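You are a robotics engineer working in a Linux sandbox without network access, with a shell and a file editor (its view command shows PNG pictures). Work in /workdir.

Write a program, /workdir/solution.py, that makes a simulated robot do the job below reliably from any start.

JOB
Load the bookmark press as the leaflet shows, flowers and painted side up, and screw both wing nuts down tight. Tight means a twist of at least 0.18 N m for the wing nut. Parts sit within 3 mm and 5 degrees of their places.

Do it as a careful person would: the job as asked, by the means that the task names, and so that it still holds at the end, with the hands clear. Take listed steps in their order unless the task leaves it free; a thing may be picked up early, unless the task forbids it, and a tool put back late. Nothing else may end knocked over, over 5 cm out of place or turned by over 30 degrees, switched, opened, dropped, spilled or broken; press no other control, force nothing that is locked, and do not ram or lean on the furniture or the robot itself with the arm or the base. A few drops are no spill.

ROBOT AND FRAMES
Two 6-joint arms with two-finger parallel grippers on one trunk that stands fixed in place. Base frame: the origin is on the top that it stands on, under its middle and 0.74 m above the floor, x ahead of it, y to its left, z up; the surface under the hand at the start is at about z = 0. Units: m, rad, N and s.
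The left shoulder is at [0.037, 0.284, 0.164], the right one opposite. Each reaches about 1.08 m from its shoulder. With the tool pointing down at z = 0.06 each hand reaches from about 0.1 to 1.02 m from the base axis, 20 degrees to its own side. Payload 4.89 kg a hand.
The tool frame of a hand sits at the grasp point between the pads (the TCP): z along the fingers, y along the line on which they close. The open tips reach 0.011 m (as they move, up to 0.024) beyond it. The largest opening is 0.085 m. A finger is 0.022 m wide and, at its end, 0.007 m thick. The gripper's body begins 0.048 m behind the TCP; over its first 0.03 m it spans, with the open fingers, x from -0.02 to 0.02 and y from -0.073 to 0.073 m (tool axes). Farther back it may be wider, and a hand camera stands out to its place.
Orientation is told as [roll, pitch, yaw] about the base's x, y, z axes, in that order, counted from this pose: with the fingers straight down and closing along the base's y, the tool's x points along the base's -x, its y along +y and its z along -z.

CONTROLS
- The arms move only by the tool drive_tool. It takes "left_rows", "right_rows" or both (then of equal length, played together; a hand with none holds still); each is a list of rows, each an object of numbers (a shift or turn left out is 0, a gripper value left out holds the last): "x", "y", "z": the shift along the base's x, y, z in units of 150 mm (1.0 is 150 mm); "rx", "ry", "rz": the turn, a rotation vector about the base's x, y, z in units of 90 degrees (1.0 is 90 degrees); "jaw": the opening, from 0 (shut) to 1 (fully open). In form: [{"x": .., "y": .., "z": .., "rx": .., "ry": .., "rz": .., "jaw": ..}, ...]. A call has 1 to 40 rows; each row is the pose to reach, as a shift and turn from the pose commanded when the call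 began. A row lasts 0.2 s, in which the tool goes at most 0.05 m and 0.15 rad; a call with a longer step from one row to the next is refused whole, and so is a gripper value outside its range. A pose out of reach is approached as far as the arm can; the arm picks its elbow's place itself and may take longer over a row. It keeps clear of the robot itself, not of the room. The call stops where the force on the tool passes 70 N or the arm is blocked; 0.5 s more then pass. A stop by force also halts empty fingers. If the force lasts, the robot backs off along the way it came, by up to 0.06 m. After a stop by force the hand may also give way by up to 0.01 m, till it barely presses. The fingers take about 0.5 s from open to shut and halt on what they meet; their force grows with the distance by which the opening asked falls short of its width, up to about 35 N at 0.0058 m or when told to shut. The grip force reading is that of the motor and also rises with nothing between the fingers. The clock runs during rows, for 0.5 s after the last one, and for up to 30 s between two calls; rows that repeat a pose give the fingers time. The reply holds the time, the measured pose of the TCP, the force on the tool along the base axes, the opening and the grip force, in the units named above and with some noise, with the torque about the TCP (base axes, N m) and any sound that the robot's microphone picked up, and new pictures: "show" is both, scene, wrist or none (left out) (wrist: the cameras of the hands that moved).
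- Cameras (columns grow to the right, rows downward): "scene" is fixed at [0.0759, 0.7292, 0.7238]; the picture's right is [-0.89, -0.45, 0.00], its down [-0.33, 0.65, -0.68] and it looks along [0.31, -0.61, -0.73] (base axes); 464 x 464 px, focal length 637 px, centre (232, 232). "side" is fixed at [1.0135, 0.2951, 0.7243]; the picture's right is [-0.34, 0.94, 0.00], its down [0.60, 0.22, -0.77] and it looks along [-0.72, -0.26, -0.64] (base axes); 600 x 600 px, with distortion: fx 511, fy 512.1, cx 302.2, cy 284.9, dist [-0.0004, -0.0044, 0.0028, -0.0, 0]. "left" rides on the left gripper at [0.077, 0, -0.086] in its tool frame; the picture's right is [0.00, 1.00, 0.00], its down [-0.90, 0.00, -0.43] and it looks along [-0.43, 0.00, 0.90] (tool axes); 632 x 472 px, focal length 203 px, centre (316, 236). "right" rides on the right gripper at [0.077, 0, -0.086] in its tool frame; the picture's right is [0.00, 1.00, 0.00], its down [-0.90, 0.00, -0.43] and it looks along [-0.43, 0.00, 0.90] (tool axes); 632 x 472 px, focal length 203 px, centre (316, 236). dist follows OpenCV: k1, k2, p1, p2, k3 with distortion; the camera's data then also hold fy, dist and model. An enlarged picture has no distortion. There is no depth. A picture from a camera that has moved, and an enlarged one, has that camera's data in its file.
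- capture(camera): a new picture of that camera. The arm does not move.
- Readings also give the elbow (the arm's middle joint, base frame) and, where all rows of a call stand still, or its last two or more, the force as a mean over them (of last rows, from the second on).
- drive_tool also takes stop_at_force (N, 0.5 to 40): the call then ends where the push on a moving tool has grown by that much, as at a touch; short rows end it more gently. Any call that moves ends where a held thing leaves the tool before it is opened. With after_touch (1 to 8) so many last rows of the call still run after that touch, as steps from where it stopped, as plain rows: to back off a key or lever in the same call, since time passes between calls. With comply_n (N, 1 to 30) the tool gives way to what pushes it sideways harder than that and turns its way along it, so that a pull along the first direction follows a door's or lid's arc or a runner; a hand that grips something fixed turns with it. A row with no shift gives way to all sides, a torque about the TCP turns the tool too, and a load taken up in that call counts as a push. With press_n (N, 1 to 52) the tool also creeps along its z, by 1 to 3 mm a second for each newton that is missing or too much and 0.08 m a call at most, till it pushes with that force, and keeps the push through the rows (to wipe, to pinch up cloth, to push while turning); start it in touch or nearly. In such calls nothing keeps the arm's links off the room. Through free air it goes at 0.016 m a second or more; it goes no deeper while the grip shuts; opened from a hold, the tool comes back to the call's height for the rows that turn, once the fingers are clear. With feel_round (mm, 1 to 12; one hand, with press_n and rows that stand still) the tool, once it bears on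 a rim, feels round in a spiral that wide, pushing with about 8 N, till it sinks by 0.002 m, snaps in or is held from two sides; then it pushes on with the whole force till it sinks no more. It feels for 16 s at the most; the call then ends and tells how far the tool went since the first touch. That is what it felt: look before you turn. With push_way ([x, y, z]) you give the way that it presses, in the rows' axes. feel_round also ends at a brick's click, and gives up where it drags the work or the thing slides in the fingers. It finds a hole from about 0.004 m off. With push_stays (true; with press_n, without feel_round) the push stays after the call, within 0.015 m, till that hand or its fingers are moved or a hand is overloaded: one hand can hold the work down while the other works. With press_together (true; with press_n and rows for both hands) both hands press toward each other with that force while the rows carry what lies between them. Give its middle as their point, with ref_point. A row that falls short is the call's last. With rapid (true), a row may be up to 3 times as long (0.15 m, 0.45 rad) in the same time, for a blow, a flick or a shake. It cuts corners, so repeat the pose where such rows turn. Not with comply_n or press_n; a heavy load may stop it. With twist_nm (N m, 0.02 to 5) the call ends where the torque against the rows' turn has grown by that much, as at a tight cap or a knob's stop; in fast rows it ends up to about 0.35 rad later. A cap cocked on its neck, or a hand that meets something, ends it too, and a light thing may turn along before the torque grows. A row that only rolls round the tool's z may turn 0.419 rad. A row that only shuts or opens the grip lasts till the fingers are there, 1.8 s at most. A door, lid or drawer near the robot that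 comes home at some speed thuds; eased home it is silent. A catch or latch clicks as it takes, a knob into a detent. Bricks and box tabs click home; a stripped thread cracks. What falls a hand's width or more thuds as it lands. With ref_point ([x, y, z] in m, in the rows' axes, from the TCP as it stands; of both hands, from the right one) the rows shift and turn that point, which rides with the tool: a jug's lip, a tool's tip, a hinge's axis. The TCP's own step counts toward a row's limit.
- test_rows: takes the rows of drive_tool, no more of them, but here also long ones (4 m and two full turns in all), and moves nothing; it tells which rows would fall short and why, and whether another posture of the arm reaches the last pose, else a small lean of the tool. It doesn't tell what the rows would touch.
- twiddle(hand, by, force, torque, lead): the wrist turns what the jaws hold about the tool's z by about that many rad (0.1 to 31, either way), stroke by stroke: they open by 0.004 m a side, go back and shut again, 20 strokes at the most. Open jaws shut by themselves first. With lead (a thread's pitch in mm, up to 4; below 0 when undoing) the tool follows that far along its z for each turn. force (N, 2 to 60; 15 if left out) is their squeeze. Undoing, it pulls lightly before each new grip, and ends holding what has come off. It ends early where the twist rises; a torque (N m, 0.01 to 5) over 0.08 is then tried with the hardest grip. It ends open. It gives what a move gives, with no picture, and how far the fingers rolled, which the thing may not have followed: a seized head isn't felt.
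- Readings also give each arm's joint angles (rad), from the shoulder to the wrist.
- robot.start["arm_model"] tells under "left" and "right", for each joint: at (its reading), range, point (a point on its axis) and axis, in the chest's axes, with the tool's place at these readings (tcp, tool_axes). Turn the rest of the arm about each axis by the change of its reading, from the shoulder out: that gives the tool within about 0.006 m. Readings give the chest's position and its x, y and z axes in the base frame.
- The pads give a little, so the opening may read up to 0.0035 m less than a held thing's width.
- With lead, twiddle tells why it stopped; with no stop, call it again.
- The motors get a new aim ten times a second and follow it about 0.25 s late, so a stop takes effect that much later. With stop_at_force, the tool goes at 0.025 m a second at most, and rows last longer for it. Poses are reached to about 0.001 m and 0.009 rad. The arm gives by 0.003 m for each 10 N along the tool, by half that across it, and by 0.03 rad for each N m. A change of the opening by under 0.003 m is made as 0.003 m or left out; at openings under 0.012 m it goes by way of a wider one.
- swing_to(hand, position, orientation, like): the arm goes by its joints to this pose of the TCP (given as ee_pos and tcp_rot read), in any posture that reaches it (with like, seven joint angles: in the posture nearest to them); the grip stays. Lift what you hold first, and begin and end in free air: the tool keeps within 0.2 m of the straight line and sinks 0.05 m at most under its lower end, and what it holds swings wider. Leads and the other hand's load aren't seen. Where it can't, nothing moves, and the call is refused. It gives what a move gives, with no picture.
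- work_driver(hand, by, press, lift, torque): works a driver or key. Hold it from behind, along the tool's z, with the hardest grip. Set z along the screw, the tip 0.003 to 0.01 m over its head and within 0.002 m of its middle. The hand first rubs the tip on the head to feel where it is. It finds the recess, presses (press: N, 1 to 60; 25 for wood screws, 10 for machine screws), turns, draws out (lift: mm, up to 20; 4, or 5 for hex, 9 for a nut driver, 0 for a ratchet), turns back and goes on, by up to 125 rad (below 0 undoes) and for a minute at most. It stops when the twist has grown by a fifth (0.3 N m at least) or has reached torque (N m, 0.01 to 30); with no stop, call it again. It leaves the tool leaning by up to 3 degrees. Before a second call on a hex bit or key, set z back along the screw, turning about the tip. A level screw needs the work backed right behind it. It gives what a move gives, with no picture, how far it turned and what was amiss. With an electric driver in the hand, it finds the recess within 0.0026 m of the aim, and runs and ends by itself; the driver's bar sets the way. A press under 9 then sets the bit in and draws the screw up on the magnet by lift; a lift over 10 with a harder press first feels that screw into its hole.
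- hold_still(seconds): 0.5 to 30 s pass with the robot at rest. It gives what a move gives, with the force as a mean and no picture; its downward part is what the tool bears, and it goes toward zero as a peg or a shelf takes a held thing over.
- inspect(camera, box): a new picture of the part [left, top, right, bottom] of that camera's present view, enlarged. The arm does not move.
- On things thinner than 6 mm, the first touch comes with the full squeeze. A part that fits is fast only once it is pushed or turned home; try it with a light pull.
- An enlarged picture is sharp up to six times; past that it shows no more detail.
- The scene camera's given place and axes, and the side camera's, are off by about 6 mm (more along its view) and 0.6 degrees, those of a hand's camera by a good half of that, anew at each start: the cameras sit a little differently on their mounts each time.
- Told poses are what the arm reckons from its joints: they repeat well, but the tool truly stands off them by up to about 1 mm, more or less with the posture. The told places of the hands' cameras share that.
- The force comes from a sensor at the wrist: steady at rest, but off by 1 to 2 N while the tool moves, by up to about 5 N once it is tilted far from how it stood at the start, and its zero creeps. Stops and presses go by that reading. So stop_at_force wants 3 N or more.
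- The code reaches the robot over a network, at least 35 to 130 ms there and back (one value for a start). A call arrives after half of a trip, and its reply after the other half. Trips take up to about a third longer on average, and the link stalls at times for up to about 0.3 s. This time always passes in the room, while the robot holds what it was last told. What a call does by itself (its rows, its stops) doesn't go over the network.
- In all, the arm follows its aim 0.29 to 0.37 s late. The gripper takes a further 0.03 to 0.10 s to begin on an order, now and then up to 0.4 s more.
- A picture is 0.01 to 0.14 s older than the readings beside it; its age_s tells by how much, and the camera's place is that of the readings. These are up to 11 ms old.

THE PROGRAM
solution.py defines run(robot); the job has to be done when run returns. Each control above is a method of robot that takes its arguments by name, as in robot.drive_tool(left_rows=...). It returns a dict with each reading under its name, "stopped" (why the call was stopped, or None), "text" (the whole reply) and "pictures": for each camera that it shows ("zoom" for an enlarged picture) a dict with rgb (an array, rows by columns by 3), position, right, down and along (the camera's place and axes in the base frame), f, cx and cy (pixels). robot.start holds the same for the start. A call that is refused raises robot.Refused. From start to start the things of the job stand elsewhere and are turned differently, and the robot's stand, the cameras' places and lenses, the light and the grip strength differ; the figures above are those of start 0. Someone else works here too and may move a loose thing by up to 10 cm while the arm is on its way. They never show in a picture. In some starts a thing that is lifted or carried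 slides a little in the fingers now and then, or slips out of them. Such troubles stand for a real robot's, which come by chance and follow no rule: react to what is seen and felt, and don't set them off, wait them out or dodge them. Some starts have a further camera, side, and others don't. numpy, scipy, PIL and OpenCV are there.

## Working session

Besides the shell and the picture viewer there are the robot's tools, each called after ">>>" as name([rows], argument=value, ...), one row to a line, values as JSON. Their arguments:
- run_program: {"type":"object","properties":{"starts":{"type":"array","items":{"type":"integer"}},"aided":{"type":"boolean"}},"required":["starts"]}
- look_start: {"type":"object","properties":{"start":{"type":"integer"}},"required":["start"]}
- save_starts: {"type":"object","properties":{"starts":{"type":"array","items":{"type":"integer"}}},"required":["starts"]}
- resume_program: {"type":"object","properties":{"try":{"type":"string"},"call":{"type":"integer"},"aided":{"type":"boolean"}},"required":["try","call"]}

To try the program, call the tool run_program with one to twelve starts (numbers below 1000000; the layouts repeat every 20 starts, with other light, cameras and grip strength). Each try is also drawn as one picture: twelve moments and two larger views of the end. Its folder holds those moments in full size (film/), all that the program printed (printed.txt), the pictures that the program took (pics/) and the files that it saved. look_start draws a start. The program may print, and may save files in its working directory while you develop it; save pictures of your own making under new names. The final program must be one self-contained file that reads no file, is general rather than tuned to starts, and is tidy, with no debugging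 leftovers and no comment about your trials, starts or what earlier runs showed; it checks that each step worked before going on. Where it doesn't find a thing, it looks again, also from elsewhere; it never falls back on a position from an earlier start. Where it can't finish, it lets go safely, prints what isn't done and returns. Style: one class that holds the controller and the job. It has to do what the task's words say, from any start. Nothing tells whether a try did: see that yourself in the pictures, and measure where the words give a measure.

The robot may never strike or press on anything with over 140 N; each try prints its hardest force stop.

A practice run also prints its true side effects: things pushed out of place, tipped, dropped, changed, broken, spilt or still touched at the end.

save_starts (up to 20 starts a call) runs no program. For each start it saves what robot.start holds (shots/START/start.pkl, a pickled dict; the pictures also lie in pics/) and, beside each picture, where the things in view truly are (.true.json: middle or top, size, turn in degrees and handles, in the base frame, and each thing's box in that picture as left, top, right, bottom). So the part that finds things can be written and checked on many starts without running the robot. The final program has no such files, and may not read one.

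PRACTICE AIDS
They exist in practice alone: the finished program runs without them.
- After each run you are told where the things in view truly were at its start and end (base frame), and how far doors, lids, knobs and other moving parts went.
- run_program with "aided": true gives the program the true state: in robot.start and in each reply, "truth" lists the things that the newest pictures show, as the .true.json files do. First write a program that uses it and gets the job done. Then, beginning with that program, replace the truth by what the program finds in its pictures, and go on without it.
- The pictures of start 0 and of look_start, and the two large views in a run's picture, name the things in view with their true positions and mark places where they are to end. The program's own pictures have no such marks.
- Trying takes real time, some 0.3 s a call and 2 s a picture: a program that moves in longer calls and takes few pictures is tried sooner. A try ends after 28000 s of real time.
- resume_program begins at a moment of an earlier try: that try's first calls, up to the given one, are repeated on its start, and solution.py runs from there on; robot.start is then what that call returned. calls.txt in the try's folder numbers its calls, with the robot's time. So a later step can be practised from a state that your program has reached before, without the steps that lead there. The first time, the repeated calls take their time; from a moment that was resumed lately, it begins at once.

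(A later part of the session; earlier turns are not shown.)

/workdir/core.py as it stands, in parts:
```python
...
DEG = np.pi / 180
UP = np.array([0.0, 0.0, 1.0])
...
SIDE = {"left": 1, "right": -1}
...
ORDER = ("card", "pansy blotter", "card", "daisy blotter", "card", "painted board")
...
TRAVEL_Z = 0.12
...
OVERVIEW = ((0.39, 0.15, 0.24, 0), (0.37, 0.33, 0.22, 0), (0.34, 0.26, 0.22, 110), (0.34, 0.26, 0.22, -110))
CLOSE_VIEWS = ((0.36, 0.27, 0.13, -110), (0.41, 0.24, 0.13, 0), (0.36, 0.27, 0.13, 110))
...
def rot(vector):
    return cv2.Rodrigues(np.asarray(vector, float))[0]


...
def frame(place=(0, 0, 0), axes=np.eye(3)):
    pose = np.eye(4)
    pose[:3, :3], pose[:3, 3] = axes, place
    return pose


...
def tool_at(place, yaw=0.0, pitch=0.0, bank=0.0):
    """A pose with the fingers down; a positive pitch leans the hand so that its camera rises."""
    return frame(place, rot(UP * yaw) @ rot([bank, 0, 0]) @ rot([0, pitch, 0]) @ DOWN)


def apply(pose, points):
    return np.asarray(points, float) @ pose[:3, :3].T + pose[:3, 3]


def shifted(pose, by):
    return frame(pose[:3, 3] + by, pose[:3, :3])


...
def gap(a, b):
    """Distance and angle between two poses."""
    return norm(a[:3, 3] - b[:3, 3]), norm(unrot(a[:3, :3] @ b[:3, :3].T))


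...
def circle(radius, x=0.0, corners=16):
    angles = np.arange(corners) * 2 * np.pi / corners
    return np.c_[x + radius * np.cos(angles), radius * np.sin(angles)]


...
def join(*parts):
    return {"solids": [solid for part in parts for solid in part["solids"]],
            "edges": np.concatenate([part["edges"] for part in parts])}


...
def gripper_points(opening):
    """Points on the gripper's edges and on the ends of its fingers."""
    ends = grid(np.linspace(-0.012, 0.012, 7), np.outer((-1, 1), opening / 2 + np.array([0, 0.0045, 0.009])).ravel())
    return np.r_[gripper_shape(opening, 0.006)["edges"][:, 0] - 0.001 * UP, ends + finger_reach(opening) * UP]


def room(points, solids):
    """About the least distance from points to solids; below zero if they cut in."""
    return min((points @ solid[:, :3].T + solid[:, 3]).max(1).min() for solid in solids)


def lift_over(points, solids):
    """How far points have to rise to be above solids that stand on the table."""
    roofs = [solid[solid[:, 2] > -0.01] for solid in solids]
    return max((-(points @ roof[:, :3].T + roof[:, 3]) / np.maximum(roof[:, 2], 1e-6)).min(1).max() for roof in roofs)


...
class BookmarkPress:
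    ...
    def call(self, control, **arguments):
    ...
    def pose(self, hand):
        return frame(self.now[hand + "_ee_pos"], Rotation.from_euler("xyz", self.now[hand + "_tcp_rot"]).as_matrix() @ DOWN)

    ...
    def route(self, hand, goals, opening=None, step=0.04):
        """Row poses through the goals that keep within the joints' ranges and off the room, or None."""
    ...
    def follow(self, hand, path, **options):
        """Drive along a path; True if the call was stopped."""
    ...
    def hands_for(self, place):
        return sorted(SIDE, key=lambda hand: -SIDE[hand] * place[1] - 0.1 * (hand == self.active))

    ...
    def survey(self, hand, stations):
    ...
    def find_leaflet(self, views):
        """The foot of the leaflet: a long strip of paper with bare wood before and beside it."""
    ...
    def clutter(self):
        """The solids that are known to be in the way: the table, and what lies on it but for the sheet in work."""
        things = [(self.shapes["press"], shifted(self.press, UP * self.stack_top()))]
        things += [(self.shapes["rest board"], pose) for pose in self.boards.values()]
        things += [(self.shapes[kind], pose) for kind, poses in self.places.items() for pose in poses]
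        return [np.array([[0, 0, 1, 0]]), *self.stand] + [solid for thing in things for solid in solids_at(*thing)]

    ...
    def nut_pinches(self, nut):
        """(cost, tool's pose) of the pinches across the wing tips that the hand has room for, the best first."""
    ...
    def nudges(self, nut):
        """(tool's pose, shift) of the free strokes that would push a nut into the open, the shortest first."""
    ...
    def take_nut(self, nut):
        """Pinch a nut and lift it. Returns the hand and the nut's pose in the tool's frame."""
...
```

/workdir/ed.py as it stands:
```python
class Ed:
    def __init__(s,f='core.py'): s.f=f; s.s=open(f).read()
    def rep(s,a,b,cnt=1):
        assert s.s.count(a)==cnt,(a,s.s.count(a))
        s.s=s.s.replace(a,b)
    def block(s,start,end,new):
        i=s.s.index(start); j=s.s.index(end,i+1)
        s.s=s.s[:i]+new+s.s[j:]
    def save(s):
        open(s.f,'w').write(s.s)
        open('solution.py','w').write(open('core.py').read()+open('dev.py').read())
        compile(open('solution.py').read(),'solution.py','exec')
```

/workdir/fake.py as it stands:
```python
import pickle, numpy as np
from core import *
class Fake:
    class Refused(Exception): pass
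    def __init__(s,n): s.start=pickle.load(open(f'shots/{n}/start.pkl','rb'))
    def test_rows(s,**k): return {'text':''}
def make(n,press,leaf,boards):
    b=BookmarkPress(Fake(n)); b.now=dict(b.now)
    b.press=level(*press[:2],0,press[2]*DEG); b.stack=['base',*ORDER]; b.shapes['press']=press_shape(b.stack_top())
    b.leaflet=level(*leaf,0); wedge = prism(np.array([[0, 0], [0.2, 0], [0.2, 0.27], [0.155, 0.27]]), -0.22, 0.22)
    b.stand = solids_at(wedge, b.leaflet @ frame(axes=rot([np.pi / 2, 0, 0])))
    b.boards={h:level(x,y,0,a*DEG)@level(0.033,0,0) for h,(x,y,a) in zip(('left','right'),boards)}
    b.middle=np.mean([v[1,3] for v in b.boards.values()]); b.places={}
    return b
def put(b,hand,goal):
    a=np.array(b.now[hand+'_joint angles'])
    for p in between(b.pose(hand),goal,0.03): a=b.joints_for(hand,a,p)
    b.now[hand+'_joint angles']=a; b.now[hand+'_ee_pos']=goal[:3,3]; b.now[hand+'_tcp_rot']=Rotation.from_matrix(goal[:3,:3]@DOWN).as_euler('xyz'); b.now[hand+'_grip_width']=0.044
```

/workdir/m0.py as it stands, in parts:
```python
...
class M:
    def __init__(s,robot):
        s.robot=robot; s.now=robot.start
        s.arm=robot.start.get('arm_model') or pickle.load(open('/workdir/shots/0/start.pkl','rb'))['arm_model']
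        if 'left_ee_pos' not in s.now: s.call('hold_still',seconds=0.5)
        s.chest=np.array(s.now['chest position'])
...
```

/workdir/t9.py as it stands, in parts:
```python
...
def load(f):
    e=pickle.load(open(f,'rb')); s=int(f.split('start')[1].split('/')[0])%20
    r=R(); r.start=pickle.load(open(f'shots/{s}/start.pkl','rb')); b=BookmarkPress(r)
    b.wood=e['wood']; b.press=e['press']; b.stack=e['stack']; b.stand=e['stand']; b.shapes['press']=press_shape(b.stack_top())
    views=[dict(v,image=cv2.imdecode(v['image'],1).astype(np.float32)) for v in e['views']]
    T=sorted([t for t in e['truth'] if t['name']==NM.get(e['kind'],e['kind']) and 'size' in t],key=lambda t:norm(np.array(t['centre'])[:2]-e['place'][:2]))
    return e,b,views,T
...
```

```bash
cd /workdir && cat > /tmp/e4.py <<'EOF'
from ed import Ed
e=Ed()
e.block('''    def plan(self, hand, goal, *further, opening=None):''','''    def follow(''','''    def from_base(self, place):
        """The level vector from the nearer arm's base to a place."""
        return min(((place - arm["point"][0]) * [1, 1, 0] for arm in self.arms.values()), key=norm)

    def plan(self, hand, goal, *further, opening=None):
        """A path over the things on the table to the goal, from which the further poses can be reached, or None."""
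        def thinned(poses, count):
            return poses[::-1][::len(poses) // count + 1][::-1]

        start, outward = self.pose(hand), self.from_base(goal[:3, 3])
        rise, above = (shifted(pose, UP * max(0, TRAVEL_Z - pose[2, 3])) for pose in (start, goal))
        hub = tool_at([0.36, 0.18 * SIDE[hand], 0.25])
        margin = [shifted(pose, -0.005 * outward / norm(outward)) for pose in (above, goal)]
        for goals in ([rise, above, goal], [rise, hub, above, goal]):
            path = self.route(hand, goals + list(further), opening)
            if path:
                end = 1 + next(i for i, pose in enumerate(path) if max(gap(pose, goal)) < 1e-6)
                rows = self.rows(start, thinned(path[:end], 26) + margin + thinned(path[end:], 12))
                if not any("short" in key for key in self.call("test_rows", **{hand + "_rows": rows})):
                    return path[:end]
        return None

''')
e.rep('''        surveys = {hand: self.survey(hand, OVERVIEW + CLOSE_VIEWS) for hand in SIDE}
''','''        surveys = {hand: self.survey(hand, OVERVIEW + CLOSE_VIEWS) for hand in SIDE}
''')
e.rep('''        self.find_leaflet(overviews)
''','''        if self.leaflet is None:
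            self.find_leaflet(overviews)
''')
e.rep("for view, kind in itertools.product(views[:2], sorted(set(ORDER))):","for view, kind in itertools.product(views[:2] + views[-2:-1], sorted(set(ORDER))):")
e.rep("NUT_ATTITUDES = [(0, 0), *itertools.product((30, 55, 72, 90, 110, 130), (0, -19, 19, -40, 40))]",
      "NUT_ATTITUDES = [(0, 0), (180, 0), *itertools.product((30, 55, 72, 90, 115, 135, 155), (0, -19, 19, -40, 40))]")
e.rep("range(0, 360 if slope else 180, 12)","range(0, 360 if slope % 180 else 180, 12)")
e.rep('''            if abs(room(apply(nut, self.nut["edges"][:, 0]), self.clutter())) < 0.0035:
                self.last_place = nut[:3, 3]
                return nut
''','''            afloat = room(apply(nut, self.nut["edges"][:, 0]), self.clutter())
            if abs(afloat) < 0.0035:
                self.last_place = nut[:3, 3]
                return shifted(nut, -afloat * UP)
''')
e.block('''    def nudges(self, nut):''','''    def take_nut(''','''    def nudges(self, nut):
        """(tool's pose, shift) of the free strokes that would push a nut into the open and away from the arms' bases."""
        solids, body, outward = self.clutter(), apply(nut, self.nut["edges"][::3, 0]), self.from_base(nut[:3, 3])
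        ring = np.c_[circle(0.03, corners=32), np.zeros(32)] + [*nut[:2, 3], body[:, 2].min()]
        shifts, strokes = [], []
        for angle in np.arange(0, 360, 15) * DEG:
            way, ends = rot(UP * angle)[:, 0], []
            for far in np.arange(0.01, 0.15, 0.01):
                goal = nut[:3, 3] + far * way
                if room(body + far * way, solids) < -0.002 or goal[0] < min(0.2, nut[0, 3] - 0.005) or abs(goal[1]) > 0.55:
                    break
                crowded = lift_over(ring + far * way, solids) > 0.002
                ends.append((abs(far - 0.02) + 0.15 * crowded + 3 * max(0, 0.27 - norm(self.from_base(goal))), angle, far))
            shifts += sorted(ends)[:1]
        leans = [(np.arctan2(*outward[1::-1]) + turn * DEG, pitch * DEG) for pitch in (25, 40) for turn in (0, -40, 40)]
        for lean in [None] + leans * int(norm(outward) < 0.3):
            choices = []
            for cost, angle, far in shifts:
                way, tool = rot(UP * angle)[:, 0], tool_at([0, 0, 0], *(lean or [angle + np.pi / 2]))
                points = apply(tool, gripper_points(0.012))
                tips = points[points[:, 2] < points[:, 2].min() + 0.012]
                shift = nut[:3, 3] - tips.mean(0)
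                shift -= way * (np.max((tips + shift) @ way) - np.min(body @ way) + 0.006)
                shift += UP * lift_over(np.vstack([points + shift + t * way for t in np.linspace(0, far + 0.008, 6)]), solids)
                height = tips[:, 2].min() + shift[2] - body[:, 2].min()
                if -0.004 < height < 0.011:
                    choices.append((cost + 5 * height, shifted(tool, shift + 0.005 * UP), (far + 0.006) * way))
            strokes += sorted(choices, key=lambda stroke: stroke[0])[:5]
        return [stroke[1:] for stroke in sorted(strokes, key=lambda stroke: stroke[0])]

''')
e.rep("self.hands_for(place), strokes[:12], (0, np.pi)):","self.hands_for(place), strokes[:35], (0, np.pi)):")
e.save()
EOF
python3 /tmp/e4.py; cat > /tmp/t.py <<'EOF'
import sys,time; sys.path.insert(0,'/workdir')
from fake import *
def N(x,y,z,h,t,r=0): return frame(np.array([x,y,z])/1000,rot(UP*h*DEG)@rot([t*DEG,0,0])@rot([0,0,r*DEG]))
C=((16,(0.294,0.111,-37),(0.467,0.098),((0.278,0.385,-4),(0.272,-0.189,14)),N(167.3,343.4,15.8,-74.6,90,18)),
   (16,(0.294,0.111,-37),(0.467,0.098),((0.278,0.385,-4),(0.272,-0.189,14)),N(111,-112,15.8,-52,90,18)),
   (18,(0.317,0,-55),(0.465,-0.04),((0.268,0.262,5),(0.305,-0.285,0)),N(120,190,6.8,160,90,-18)),
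   (18,(0.317,0,-55),(0.465,-0.04),((0.268,0.262,5),(0.305,-0.285,0)),N(115,-170,6.8,121,90,-18)),
   (9,(0.27,-0.07,-2),(0.457,-0.05),((0.294,0.238,2),(0.305,-0.335,0)),N(166,297,18,132,180)),
   (9,(0.27,-0.07,-2),(0.457,-0.05),((0.294,0.238,2),(0.305,-0.335,0)),N(386,-472,6.8,-90,90)))
for n,pr,lf,bo,nut in C:
    b=make(n,pr,lf,bo); put(b,'right',tool_at([.35,-.33,.17],55*DEG)); put(b,'left',tool_at([.35,.33,.17],-55*DEG))
    H=b.hands_for(nut[:3,3])
    t=time.time(); P=b.nut_pinches(nut); print(n,len(P),[(round(c),round(np.arcsin(p[2,0])/DEG),''.join(h[0] for h in H if b.plan(h,shifted(p,.04*UP),p,opening=.04))) for c,p in P[:9]])
    t=time.time(); S=b.nudges(nut); print('   nudges',len(S),round(time.time()-t,2),[(*np.round(s*1000)[:2].astype(int).tolist(),round(np.arcsin(p[2,0])/DEG),''.join(h[0] for h in H if b.plan(h,shifted(p,.03*UP),p,shifted(p,s),opening=.012))) for p,s in S[:14]])
EOF
python3 /tmp/t.py
```

```text
16 20 [(37, 0, 'r'), (55, -10, 'r'), (69, 0, 'r'), (69, 0, 'r'), (75, -20, 'r'), (83, -10, 'r'), (105, -20, 'r'), (106, -10, 'r'), (120, 0, 'r')]
   nudges 35 0.33 [(68, -118, 40, 'lr'), (68, -118, 40, 'lr'), (68, -118, 40, 'lr'), (68, -118, 0, 'r'), (68, -118, 25, 'lr'), (68, -118, 25, 'r'), (68, -118, 25, 'lr'), (38, -141, 40, ''), (38, -141, 40, 'lr'), (38, -141, 0, 'r'), (38, -141, 25, 'lr'), (38, -141, 25, 'r'), (38, -141, 25, 'lr'), (38, -141, 40, 'lr')]
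16 22 [(37, 0, 'l'), (53, -10, 'l'), (61, -20, 'l'), (64, -10, 'l'), (69, 0, 'l'), (69, 0, 'l'), (75, -20, 'l'), (86, 35, 'l'), (94, 50, 'l')]
   nudges 5 0.09 [(7, 25, 0, 'l'), (26, 0, 0, 'l'), (25, 7, 0, ''), (23, 13, 0, 'l'), (18, 18, 0, 'l')]
18 0 []
   nudges 35 0.3 [(0, -96, 25, ''), (0, -96, 40, 'lr'), (0, -96, 40, 'l'), (0, -96, 40, 'lr'), (0, -96, 0, 'r'), (0, -96, 25, 'lr'), (0, -96, 25, 'lr'), (27, -102, 40, 'lr'), (27, -102, 40, 'l'), (27, -102, 40, 'lr'), (27, -102, 0, 'r'), (27, -102, 25, 'lr'), (27, -102, 25, ''), (27, -102, 25, 'lr')]
18 20 [(37, 0, 'rl'), (55, -10, 'rl'), (69, 0, 'l'), (69, 0, 'rl'), (75, -20, 'rl'), (83, -10, 'l'), (105, -20, 'l'), (106, -10, 'rl'), (120, 0, 'rl')]
   nudges 35 0.33 [(18, 18, 0, 'l'), (13, 23, 0, 'l'), (7, 25, 0, 'l'), (0, 26, 0, 'l'), (18, 18, 25, 'rl'), (13, 23, 25, 'rl'), (7, 25, 25, 'rl'), (0, 26, 25, 'rl'), (18, 18, 25, 'rl'), (13, 23, 25, 'rl'), (7, 25, 25, 'rl'), (0, 26, 25, 'rl'), (18, 18, 25, 'rl'), (13, 23, 25, 'rl')]
9 16 [(157, 0, 'r'), (157, 0, 'r'), (161, -10, 'r'), (161, -10, 'r'), (183, -20, 'r'), (183, -20, 'lr'), (187, 0, 'r'), (187, 0, 'r'), (187, 0, 'r')]
   nudges 35 0.33 [(58, -100, 40, 'lr'), (58, -100, 40, 'r'), (58, -100, 40, 'lr'), (58, -100, 0, 'r'), (58, -100, 25, 'lr'), (58, -100, 25, 'r'), (58, -100, 25, 'lr'), (33, -122, 40, 'lr'), (33, -122, 40, 'lr'), (33, -122, 40, 'lr'), (33, -122, 0, 'r'), (33, -122, 25, 'lr'), (33, -122, 25, 'r'), (33, -122, 25, 'lr')]
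9 0 []
   nudges 5 0.08 [(18, -18, 0, 'r'), (31, -18, 0, 'r'), (96, 0, 0, 'r'), (-64, -17, 0, 'r'), (64, -17, 0, 'r')]
```

>>> save_starts(starts=[100,101,102,103,104,105,106,107,108,109,110,111,112,113,114,115,116,117,118,119])

```text
shots/100: start.pkl, pics/000_scene.true.json, pics/000_right.true.json, pics/000_left.true.json, pics/000_side.true.json
shots/101: start.pkl, pics/000_scene.true.json, pics/000_right.true.json, pics/000_left.true.json, pics/000_side.true.json
shots/102: start.pkl, pics/000_scene.true.json, pics/000_right.true.json, pics/000_left.true.json, pics/000_side.true.json
shots/103: start.pkl, pics/000_scene.true.json, pics/000_right.true.json, pics/000_left.true.json, pics/000_side.true.json
shots/104: start.pkl, pics/000_scene.true.json, pics/000_right.true.json, pics/000_left.true.json, pics/000_side.true.json
shots/105: start.pkl, pics/000_scene.true.json, pics/000_right.true.json, pics/000_left.true.json, pics/000_side.true.json
shots/106: start.pkl, pics/000_scene.true.json, pics/000_right.true.json, pics/000_left.true.json, pics/000_side.true.json
shots/107: start.pkl, pics/000_scene.true.json, pics/000_right.true.json, pics/000_left.true.json, pics/000_side.true.json
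shots/108: start.pkl, pics/000_scene.true.json, pics/000_right.true.json, pics/000_left.true.json, pics/000_side.true.json
shots/109: start.pkl, pics/000_scene.true.json, pics/000_right.true.json, pics/000_left.true.json, pics/000_side.true.json
shots/110: start.pkl, pics/000_scene.true.json, pics/000_right.true.json, pics/000_left.true.json, pics/000_side.true.json
shots/111: start.pkl, pics/000_scene.true.json, pics/000_right.true.json, pics/000_left.true.json, pics/000_side.true.json
shots/112: start.pkl, pics/000_scene.true.json, pics/000_right.true.json, pics/000_left.true.json, pics/000_side.true.json
shots/113: start.pkl, pics/000_scene.true.json, pics/000_right.true.json, pics/000_left.true.json, pics/000_side.true.json
shots/114: start.pkl, pics/000_scene.true.json, pics/000_right.true.json, pics/000_left.true.json, pics/000_side.true.json
shots/115: start.pkl, pics/000_scene.true.json, pics/000_right.true.json, pics/000_left.true.json, pics/000_side.true.json
shots/116: start.pkl, pics/000_scene.true.json, pics/000_right.true.json, pics/000_left.true.json, pics/000_side.true.json
shots/117: start.pkl, pics/000_scene.true.json, pics/000_right.true.json, pics/000_left.true.json, pics/000_side.true.json
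shots/118: start.pkl, pics/000_scene.true.json, pics/000_right.true.json, pics/000_left.true.json, pics/000_side.true.json
shots/119: start.pkl, pics/000_scene.true.json, pics/000_right.true.json, pics/000_left.true.json, pics/000_side.true.json
```

```bash
cd /workdir && cat > blur.py <<'EOF'
import pickle,glob,numpy as np,cv2,sys
R=[]
for d in glob.glob('shots/*/start.pkl'):
    s=pickle.load(open(d,'rb')); n=int(d.split('/')[1])
    for h in ('left','right'):
        g=s['pictures'][h]['rgb'].astype(np.float32); L=g.mean(2)
        def gm(x): return np.hypot(cv2.Sobel(x,5,1,0),cv2.Sobel(x,5,0,1))
        a,b=gm(cv2.GaussianBlur(L,(0,0),0.5)),gm(cv2.GaussianBlur(L,(0,0),2))
        m=b>np.percentile(b,99)
        sharp=np.median(a[m]/b[m])
        noise=np.median(np.abs(L-cv2.blur(L,(3,3)))[(b<20)&(L>80)]) if ((b<20)&(L>80)).any() else 0
        R.append((round(float(sharp),2),round(float(noise),2),int(np.percentile(L,75)),n,h[0]))
print('blurriest',sorted(R)[:10]); print('median',np.median([r[:3] for r in R],0))
print('noisiest',sorted(R,key=lambda r:-r[1]/r[2])[:8]); print('darkest',sorted(R,key=lambda r:r[2])[:5]); print('brightest',sorted(R,key=lambda r:-r[2])[:5]); print([r for r in R if r[3]==14])
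EOF
python3 blur.py
```

```text
blurriest [(1.65, 0.63, 175, 15, 'l'), (1.65, 1.26, 143, 14, 'l'), (1.65, 1.26, 151, 118, 'l'), (1.67, 0.52, 154, 102, 'r'), (1.68, 1.0, 148, 4, 'r'), (1.72, 0.52, 135, 100, 'l'), (1.73, 0.7, 147, 112, 'l'), (1.73, 0.7, 164, 13, 'r'), (1.73, 1.22, 182, 10, 'l'), (1.75, 0.85, 164, 111, 'r')]
median [  1.985   0.85  151.5  ]
noisiest [(2.08, 1.56, 152, 19, 'r'), (2.01, 1.41, 139, 6, 'l'), (2.26, 1.37, 136, 103, 'r'), (2.13, 1.3, 136, 108, 'r'), (2.16, 1.3, 141, 9, 'r'), (1.86, 1.19, 130, 115, 'l'), (2.09, 1.41, 155, 102, 'l'), (1.77, 1.44, 160, 17, 'l')]
darkest [(1.89, 1.0, 119, 18, 'l'), (2.12, 0.67, 125, 105, 'l'), (2.02, 0.85, 126, 9, 'l'), (2.05, 0.59, 129, 113, 'r'), (1.86, 1.19, 130, 115, 'l')]
brightest [(1.73, 1.22, 182, 10, 'l'), (1.77, 0.48, 179, 101, 'l'), (2.02, 1.26, 177, 116, 'l'), (2.07, 1.19, 176, 111, 'l'), (1.97, 0.74, 176, 12, 'l')]
[(1.65, 1.26, 143, 14, 'l'), (2.0, 0.59, 135, 14, 'r')]
```

>>> run_program(starts=[1,3,9,14,16,18], aided=true)

```text
start 1: the program ran to its end; ended at 1012 s after 770 calls; force stops 0; side effects: none; picture: runs/035_start1/film.png
truly, at the start (base frame, m): bookmark press base middle [0.302, 0.061, 0.031], turned -112.0 degrees; corrugated card middle [0.313, 0.275, 0.021], turned 0.0 degrees; pansy blotter middle [0.334, -0.338, 0.022], turned 4.0 degrees; corrugated card middle [0.329, -0.254, 0.021], turned 4.0 degrees; daisy blotter middle [0.314, 0.443, 0.022], turned 0.0 degrees; corrugated card middle [0.314, 0.359, 0.021], turned 0.0 degrees; painted press board middle [0.324, -0.17, 0.025], turned 4.0 degrees; wing nut middle [0.102, 0.225, 0.007], turned -131.0 degrees; wing nut middle [0.37, -0.081, 0.007], turned 98.0 degrees; bookmark press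 leaflet middle [0.563, 0.036, 0.133], turned -88.0 degrees; pencil sharpener crank middle [0.887, -0.21, 0.119], turned to -0.0 degrees (shut 0.0, open 360.0); brush washer plug middle [0.774, 0.2, 0.06], turned 90.0 degrees; card rest board middle [0.281, 0.359, 0.01], turned -90.0 degrees; paint tube middle [0.89, -0.07, 0.064], turned 80.0 degrees; brush washer cord middle [0.813, 0.195, 0.009]; bud vase middle [0.8, 0.0, 0.067], turned 0.0 degrees
truly, at the end (base frame, m): bookmark press base middle [0.302, 0.062, 0.031], turned -115.0 degrees; corrugated card middle [0.302, 0.062, 0.04], turned 65.0 degrees; pansy blotter middle [0.302, 0.063, 0.026], turned 65.0 degrees; corrugated card middle [0.302, 0.063, 0.022], turned 65.0 degrees; daisy blotter middle [0.303, 0.063, 0.035], turned 65.0 degrees; corrugated card middle [0.302, 0.062, 0.031], turned 65.0 degrees; painted press board middle [0.302, 0.063, 0.048], turned 65.0 degrees; wing nut middle [0.335, 0.133, 0.063], turned -55.0 degrees; wing nut middle [0.269, -0.009, 0.063], turned -47.0 degrees
truly, parts that move: pencil sharpener crank turns from 0 (shut) to 360 (open) degrees: -0 at the start, -0 to -0 on the way, -0 at the end
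The press is loaded and both wing nuts are tight.
474 take_nut: the left hand does not hold its part

start 3: the program ran to its end; ended at 1451 s after 1252 calls; force stops 0; side effects: none; picture: runs/035_start3/film.png
truly, at the start (base frame, m): bookmark press base middle [0.352, 0.046, 0.031], turned 134.0 degrees; corrugated card middle [0.337, 0.251, 0.021], turned 0.0 degrees; pansy blotter middle [0.379, -0.305, 0.022], turned 15.0 degrees; corrugated card middle [0.357, -0.224, 0.021], turned 15.0 degrees; daisy blotter middle [0.336, 0.419, 0.022], turned 0.0 degrees; corrugated card middle [0.336, 0.335, 0.021], turned 0.0 degrees; painted press board middle [0.335, -0.143, 0.025], turned 15.0 degrees; wing nut middle [0.171, 0.272, 0.016], turned -18.0 degrees; wing nut middle [0.162, -0.167, 0.016], turned -58.0 degrees; bookmark press leaflet middle [0.61, 0.073, 0.133], turned -89.0 degrees; blotter rest board middle [0.325, -0.233, 0.01], turned -75.0 degrees; brush washer plug middle [0.824, 0.2, 0.06], turned 90.0 degrees; card rest board middle [0.303, 0.335, 0.01], turned -90.0 degrees
truly, at the end (base frame, m): bookmark press base middle [0.355, 0.047, 0.031], turned 133.0 degrees; corrugated card middle [0.355, 0.046, 0.031], turned -47.0 degrees; pansy blotter middle [0.355, 0.047, 0.026], turned -47.0 degrees; corrugated card middle [0.355, 0.047, 0.022], turned -47.0 degrees; daisy blotter middle [0.355, 0.047, 0.035], turned -47.0 degrees; corrugated card middle [0.354, 0.047, 0.04], turned -47.0 degrees; painted press board middle [0.355, 0.047, 0.048], turned -47.0 degrees; wing nut middle [0.374, -0.307, 0.018], turned -90.0 degrees; wing nut middle [0.408, -0.01, 0.063], turned 134.0 degrees
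Stopped: the press is not in sight.
Not done: screw a wing nut tight.
741 take_nut: the fingers found no hold on the wing nut; 832 take_nut: the fingers found no hold on the wing nut; 925 take_nut: the fingers found no hold on the wing nut; 1015 take_nut: the fingers found no hold on the wing nut; 1104 take_nut: the fingers found no hold on the wing nut; 1196 take_nut: the fingers found no hold on the wing nut; 1280 take_nut: the left hand does not hold its part; 14

start 9: the program ran to its end; ended at 988 s after 721 calls; force stops 0; side effects: none; picture: runs/035_start9/film.png
truly, at the start (base frame, m): bookmark press base middle [0.27, -0.071, 0.031], turned -2.0 degrees; corrugated card middle [0.33, 0.154, 0.021], turned 2.0 degrees; pansy blotter middle [0.338, -0.419, 0.022], turned 0.0 degrees; corrugated card middle [0.338, -0.335, 0.021], turned 0.0 degrees; daisy blotter middle [0.325, 0.322, 0.022], turned 2.0 degrees; corrugated card middle [0.327, 0.238, 0.021], turned 2.0 degrees; painted press board middle [0.338, -0.251, 0.025], turned 0.0 degrees; wing nut middle [0.115, 0.159, 0.007], turned 87.0 degrees; wing nut middle [0.386, -0.481, 0.007], turned -144.0 degrees; bookmark press leaflet middle [0.557, -0.05, 0.133], turned -90.0 degrees; blotter rest board middle [0.305, -0.335, 0.01], turned -90.0 degrees
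truly, at the end (base frame, m): bookmark press base middle [0.268, -0.074, 0.031], turned -7.0 degrees; corrugated card middle [0.267, -0.075, 0.04], turned -7.0 degrees; pansy blotter middle [0.267, -0.074, 0.026], turned -6.0 degrees; corrugated card middle [0.267, -0.075, 0.022], turned -7.0 degrees; daisy blotter middle [0.267, -0.074, 0.035], turned -7.0 degrees; corrugated card middle [0.267, -0.074, 0.031], turned -7.0 degrees; painted press board middle [0.268, -0.074, 0.048], turned -7.0 degrees; wing nut middle [0.19, -0.065, 0.063], turned -60.0 degrees; wing nut middle [0.345, -0.083, 0.063], turned -51.0 degrees
The press is loaded and both wing nuts are tight.

start 14: the program ran to its end; ended at 1206 s after 1198 calls; force stops 0; side effects: none; picture: runs/035_start14/film.png
truly, at the start (base frame, m): bookmark press base middle [0.275, -0.003, 0.031], turned 23.0 degrees; corrugated card middle [0.323, 0.201, 0.021], turned -4.0 degrees; pansy blotter middle [0.329, -0.387, 0.022], turned 5.0 degrees; corrugated card middle [0.321, -0.304, 0.021], turned 5.0 degrees; daisy blotter middle [0.335, 0.369, 0.022], turned -4.0 degrees; corrugated card middle [0.329, 0.285, 0.021], turned -4.0 degrees; painted press board middle [0.314, -0.22, 0.025], turned 5.0 degrees; wing nut middle [0.195, 0.397, 0.016], turned 29.0 degrees; wing nut middle [0.119, -0.14, 0.007], turned 66.0 degrees; bookmark press leaflet middle [0.565, -0.002, 0.133], turned -92.0 degrees; brush washer plug middle [0.774, 0.15, 0.06], turned 90.0 degrees; brush washer cord middle [0.813, 0.145, 0.009]; bud vase middle [0.8, -0.05, 0.067], turned 0.0 degrees; card rest board middle [0.296, 0.287, 0.01], turned -94.0 degrees; brush washer bowl middle [0.91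, 0.152, 0.083], turned 90.0 degrees; brush washer scrub mat middle [0.91, 0.15, 0.057], turned to -0.0 degrees (shut 0.0, open 360.0)
truly, at the end (base frame, m): bookmark press base middle [0.275, -0.003, 0.031], turned 23.0 degrees; corrugated card middle [0.274, -0.003, 0.04], turned 23.0 degrees; pansy blotter middle [0.274, -0.003, 0.026], turned 24.0 degrees; corrugated card middle [0.275, -0.003, 0.022], turned 23.0 degrees; daisy blotter middle [0.274, -0.003, 0.035], turned 23.0 degrees; corrugated card middle [0.274, -0.003, 0.031], turned 23.0 degrees; painted press board middle [0.275, -0.003, 0.048], turned 23.0 degrees; wing nut middle [0.211, 0.358, 0.015], turned 32.0 degrees; wing nut middle [0.296, -0.317, 0.018], turned -123.0 degrees
truly, parts that move: brush washer scrub mat turns from 0 (shut) to 360 (open) degrees: -0 at the start, -0 to -0 on the way, -0 at the end; pencil sharpener crank turns from 0 (shut) to 360 (open) degrees: -0 at the start, -0 to -0 on the way, -0 at the end; pencil sharpener shavings tray slides from 0 (shut) to 55 (open) mm: 0 at the start, 0 to 0 on the way, 0 at the end
Stopped: the fingers found no hold on the wing nut.
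Not done: screw a wing nut tight, screw a wing nut tight.
159 slip_on: stopped in row 15 (right hand): the held thing ; 567 take_nut: the wing nut is no longer where it was; 650 take_nut: the fingers found no hold on the wing nut; 744 take_nut: the fingers found no hold on the wing nut; 836 take_nut: the fingers found no hold on the wing nut; 926 take_nut: the fingers found no hold on the wing nut; 1016 take_nut: the fingers found no hold on the wing nut

start 16: the program ran to its end; ended at 768 s after 2375 calls; force stops 0; side effects: none; picture: runs/035_start16/film.png
truly, at the start (base frame, m): bookmark press base middle [0.294, 0.111, 0.031], turned 143.0 degrees; corrugated card middle [0.305, 0.299, 0.021], turned -4.0 degrees; pansy blotter middle [0.324, -0.263, 0.022], turned 14.0 degrees; corrugated card middle [0.305, -0.181, 0.021], turned 14.0 degrees; daisy blotter middle [0.318, 0.467, 0.022], turned -4.0 degrees; corrugated card middle [0.311, 0.383, 0.021], turned -4.0 degrees; painted press board middle [0.285, -0.1, 0.025], turned 14.0 degrees; wing nut middle [0.168, 0.342, 0.016], turned -74.0 degrees; wing nut middle [0.111, -0.112, 0.016], turned -52.0 degrees; brush washer plug middle [0.774, 0.25, 0.06], turned 90.0 degrees; bookmark press leaflet middle [0.567, 0.098, 0.133], turned -91.0 degrees; paint palette middle [0.85, 0.48, 0.006], turned 12.0 degrees; pencil sharpener crank middle [0.887, -0.16, 0.119], turned to -0.0 degrees (shut 0.0, open 360.0); blotter rest board middle [0.272, -0.189, 0.01], turned -76.0 degrees; pencil sharpener shavings tray middle [0.826, -0.16, 0.021], slid to 0.0 (shut 0.0, open 0.055); brush washer bowl middle [0.91, 0.252, 0.083], turned 90.0 degrees
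truly, at the end (base frame, m): bookmark press base middle [0.294, 0.111, 0.031], turned 143.0 degrees; corrugated card middle [0.294, 0.111, 0.031], turned -37.0 degrees; pansy blotter middle [0.294, 0.111, 0.026], turned -37.0 degrees; corrugated card middle [0.293, 0.111, 0.022], turned -37.0 degrees; daisy blotter middle [0.294, 0.111, 0.035], turned -37.0 degrees; corrugated card middle [0.294, 0.111, 0.04], turned -37.0 degrees; painted press board middle [0.294, 0.111, 0.048], turned -36.0 degrees; wing nut middle [0.167, 0.344, 0.016], turned -75.0 degrees; wing nut middle [0.109, -0.11, 0.015], turned -52.0 degrees
truly, parts that move: pencil sharpener crank turns from 0 (shut) to 360 (open) degrees: -0 at the start, -0 to -0 on the way, -0 at the end; pencil sharpener shavings tray slides from 0 (shut) to 55 (open) mm: 0 at the start, 0 to 0 on the way, 0 at the end
Stopped: the part is out of reach.
Not done: screw a wing nut tight, screw a wing nut tight.
441 draw_clear: the part is out of reach; 484 draw_clear: the part is out of reach; 525 draw_clear: the part is out of reach; 568 draw_clear: the part is out of reach; 609 draw_clear: the part is out of reach; 650 draw_clear: the part is out of reach; 690 draw_clear: the part is out of reach; 734 draw_clear: the part is out of reach

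start 18: the program ran to its end; ended at 1227 s after 896 calls; force stops 0; side effects: none; picture: runs/035_start18/film.png
truly, at the start (base frame, m): bookmark press base middle [0.317, 0.001, 0.031], turned 125.0 degrees; corrugated card middle [0.309, 0.182, 0.021], turned 5.0 degrees; pansy blotter middle [0.338, -0.369, 0.022], turned 0.0 degrees; corrugated card middle [0.338, -0.285, 0.021], turned 0.0 degrees; daisy blotter middle [0.293, 0.349, 0.022], turned 5.0 degrees; corrugated card middle [0.301, 0.265, 0.021], turned 5.0 degrees; painted press board middle [0.338, -0.201, 0.025], turned 0.0 degrees; wing nut middle [0.12, 0.19, 0.007], turned 161.0 degrees; wing nut middle [0.115, -0.17, 0.007], turned 121.0 degrees; bookmark press leaflet middle [0.565, -0.04, 0.133], turned -91.0 degrees; brush washer plug middle [0.774, 0.15, 0.06], turned 90.0 degrees; blotter rest board middle [0.305, -0.285, 0.01], turned -90.0 degrees; brush washer cord middle [0.813, 0.145, 0.009]; bud vase middle [0.8, -0.05, 0.067], turned 0.0 degrees; brush washer bowl middle [0.91, 0.152, 0.083], turned 90.0 degrees; card rest board middle [0.268, 0.262, 0.01], turned -85.0 degrees
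truly, at the end (base frame, m): bookmark press base middle [0.319, 0.003, 0.031], turned 123.0 degrees; corrugated card middle [0.318, 0.003, 0.04], turned -57.0 degrees; pansy blotter middle [0.318, 0.002, 0.026], turned -57.0 degrees; corrugated card middle [0.319, 0.002, 0.022], turned -57.0 degrees; daisy blotter middle [0.318, 0.002, 0.035], turned -57.0 degrees; corrugated card middle [0.319, 0.002, 0.031], turned -57.0 degrees; painted press board middle [0.319, 0.003, 0.048], turned -57.0 degrees; wing nut middle [0.276, 0.068, 0.063], turned -52.0 degrees; wing nut middle [0.361, -0.062, 0.063], turned -55.0 degrees
The press is loaded and both wing nuts are tight.
428 take_nut: the fingers found no hold on the wing nut; 515 take_nut: the fingers found no hold on the wing nut; 602 take_nut: the fingers found no hold on the wing nut
```

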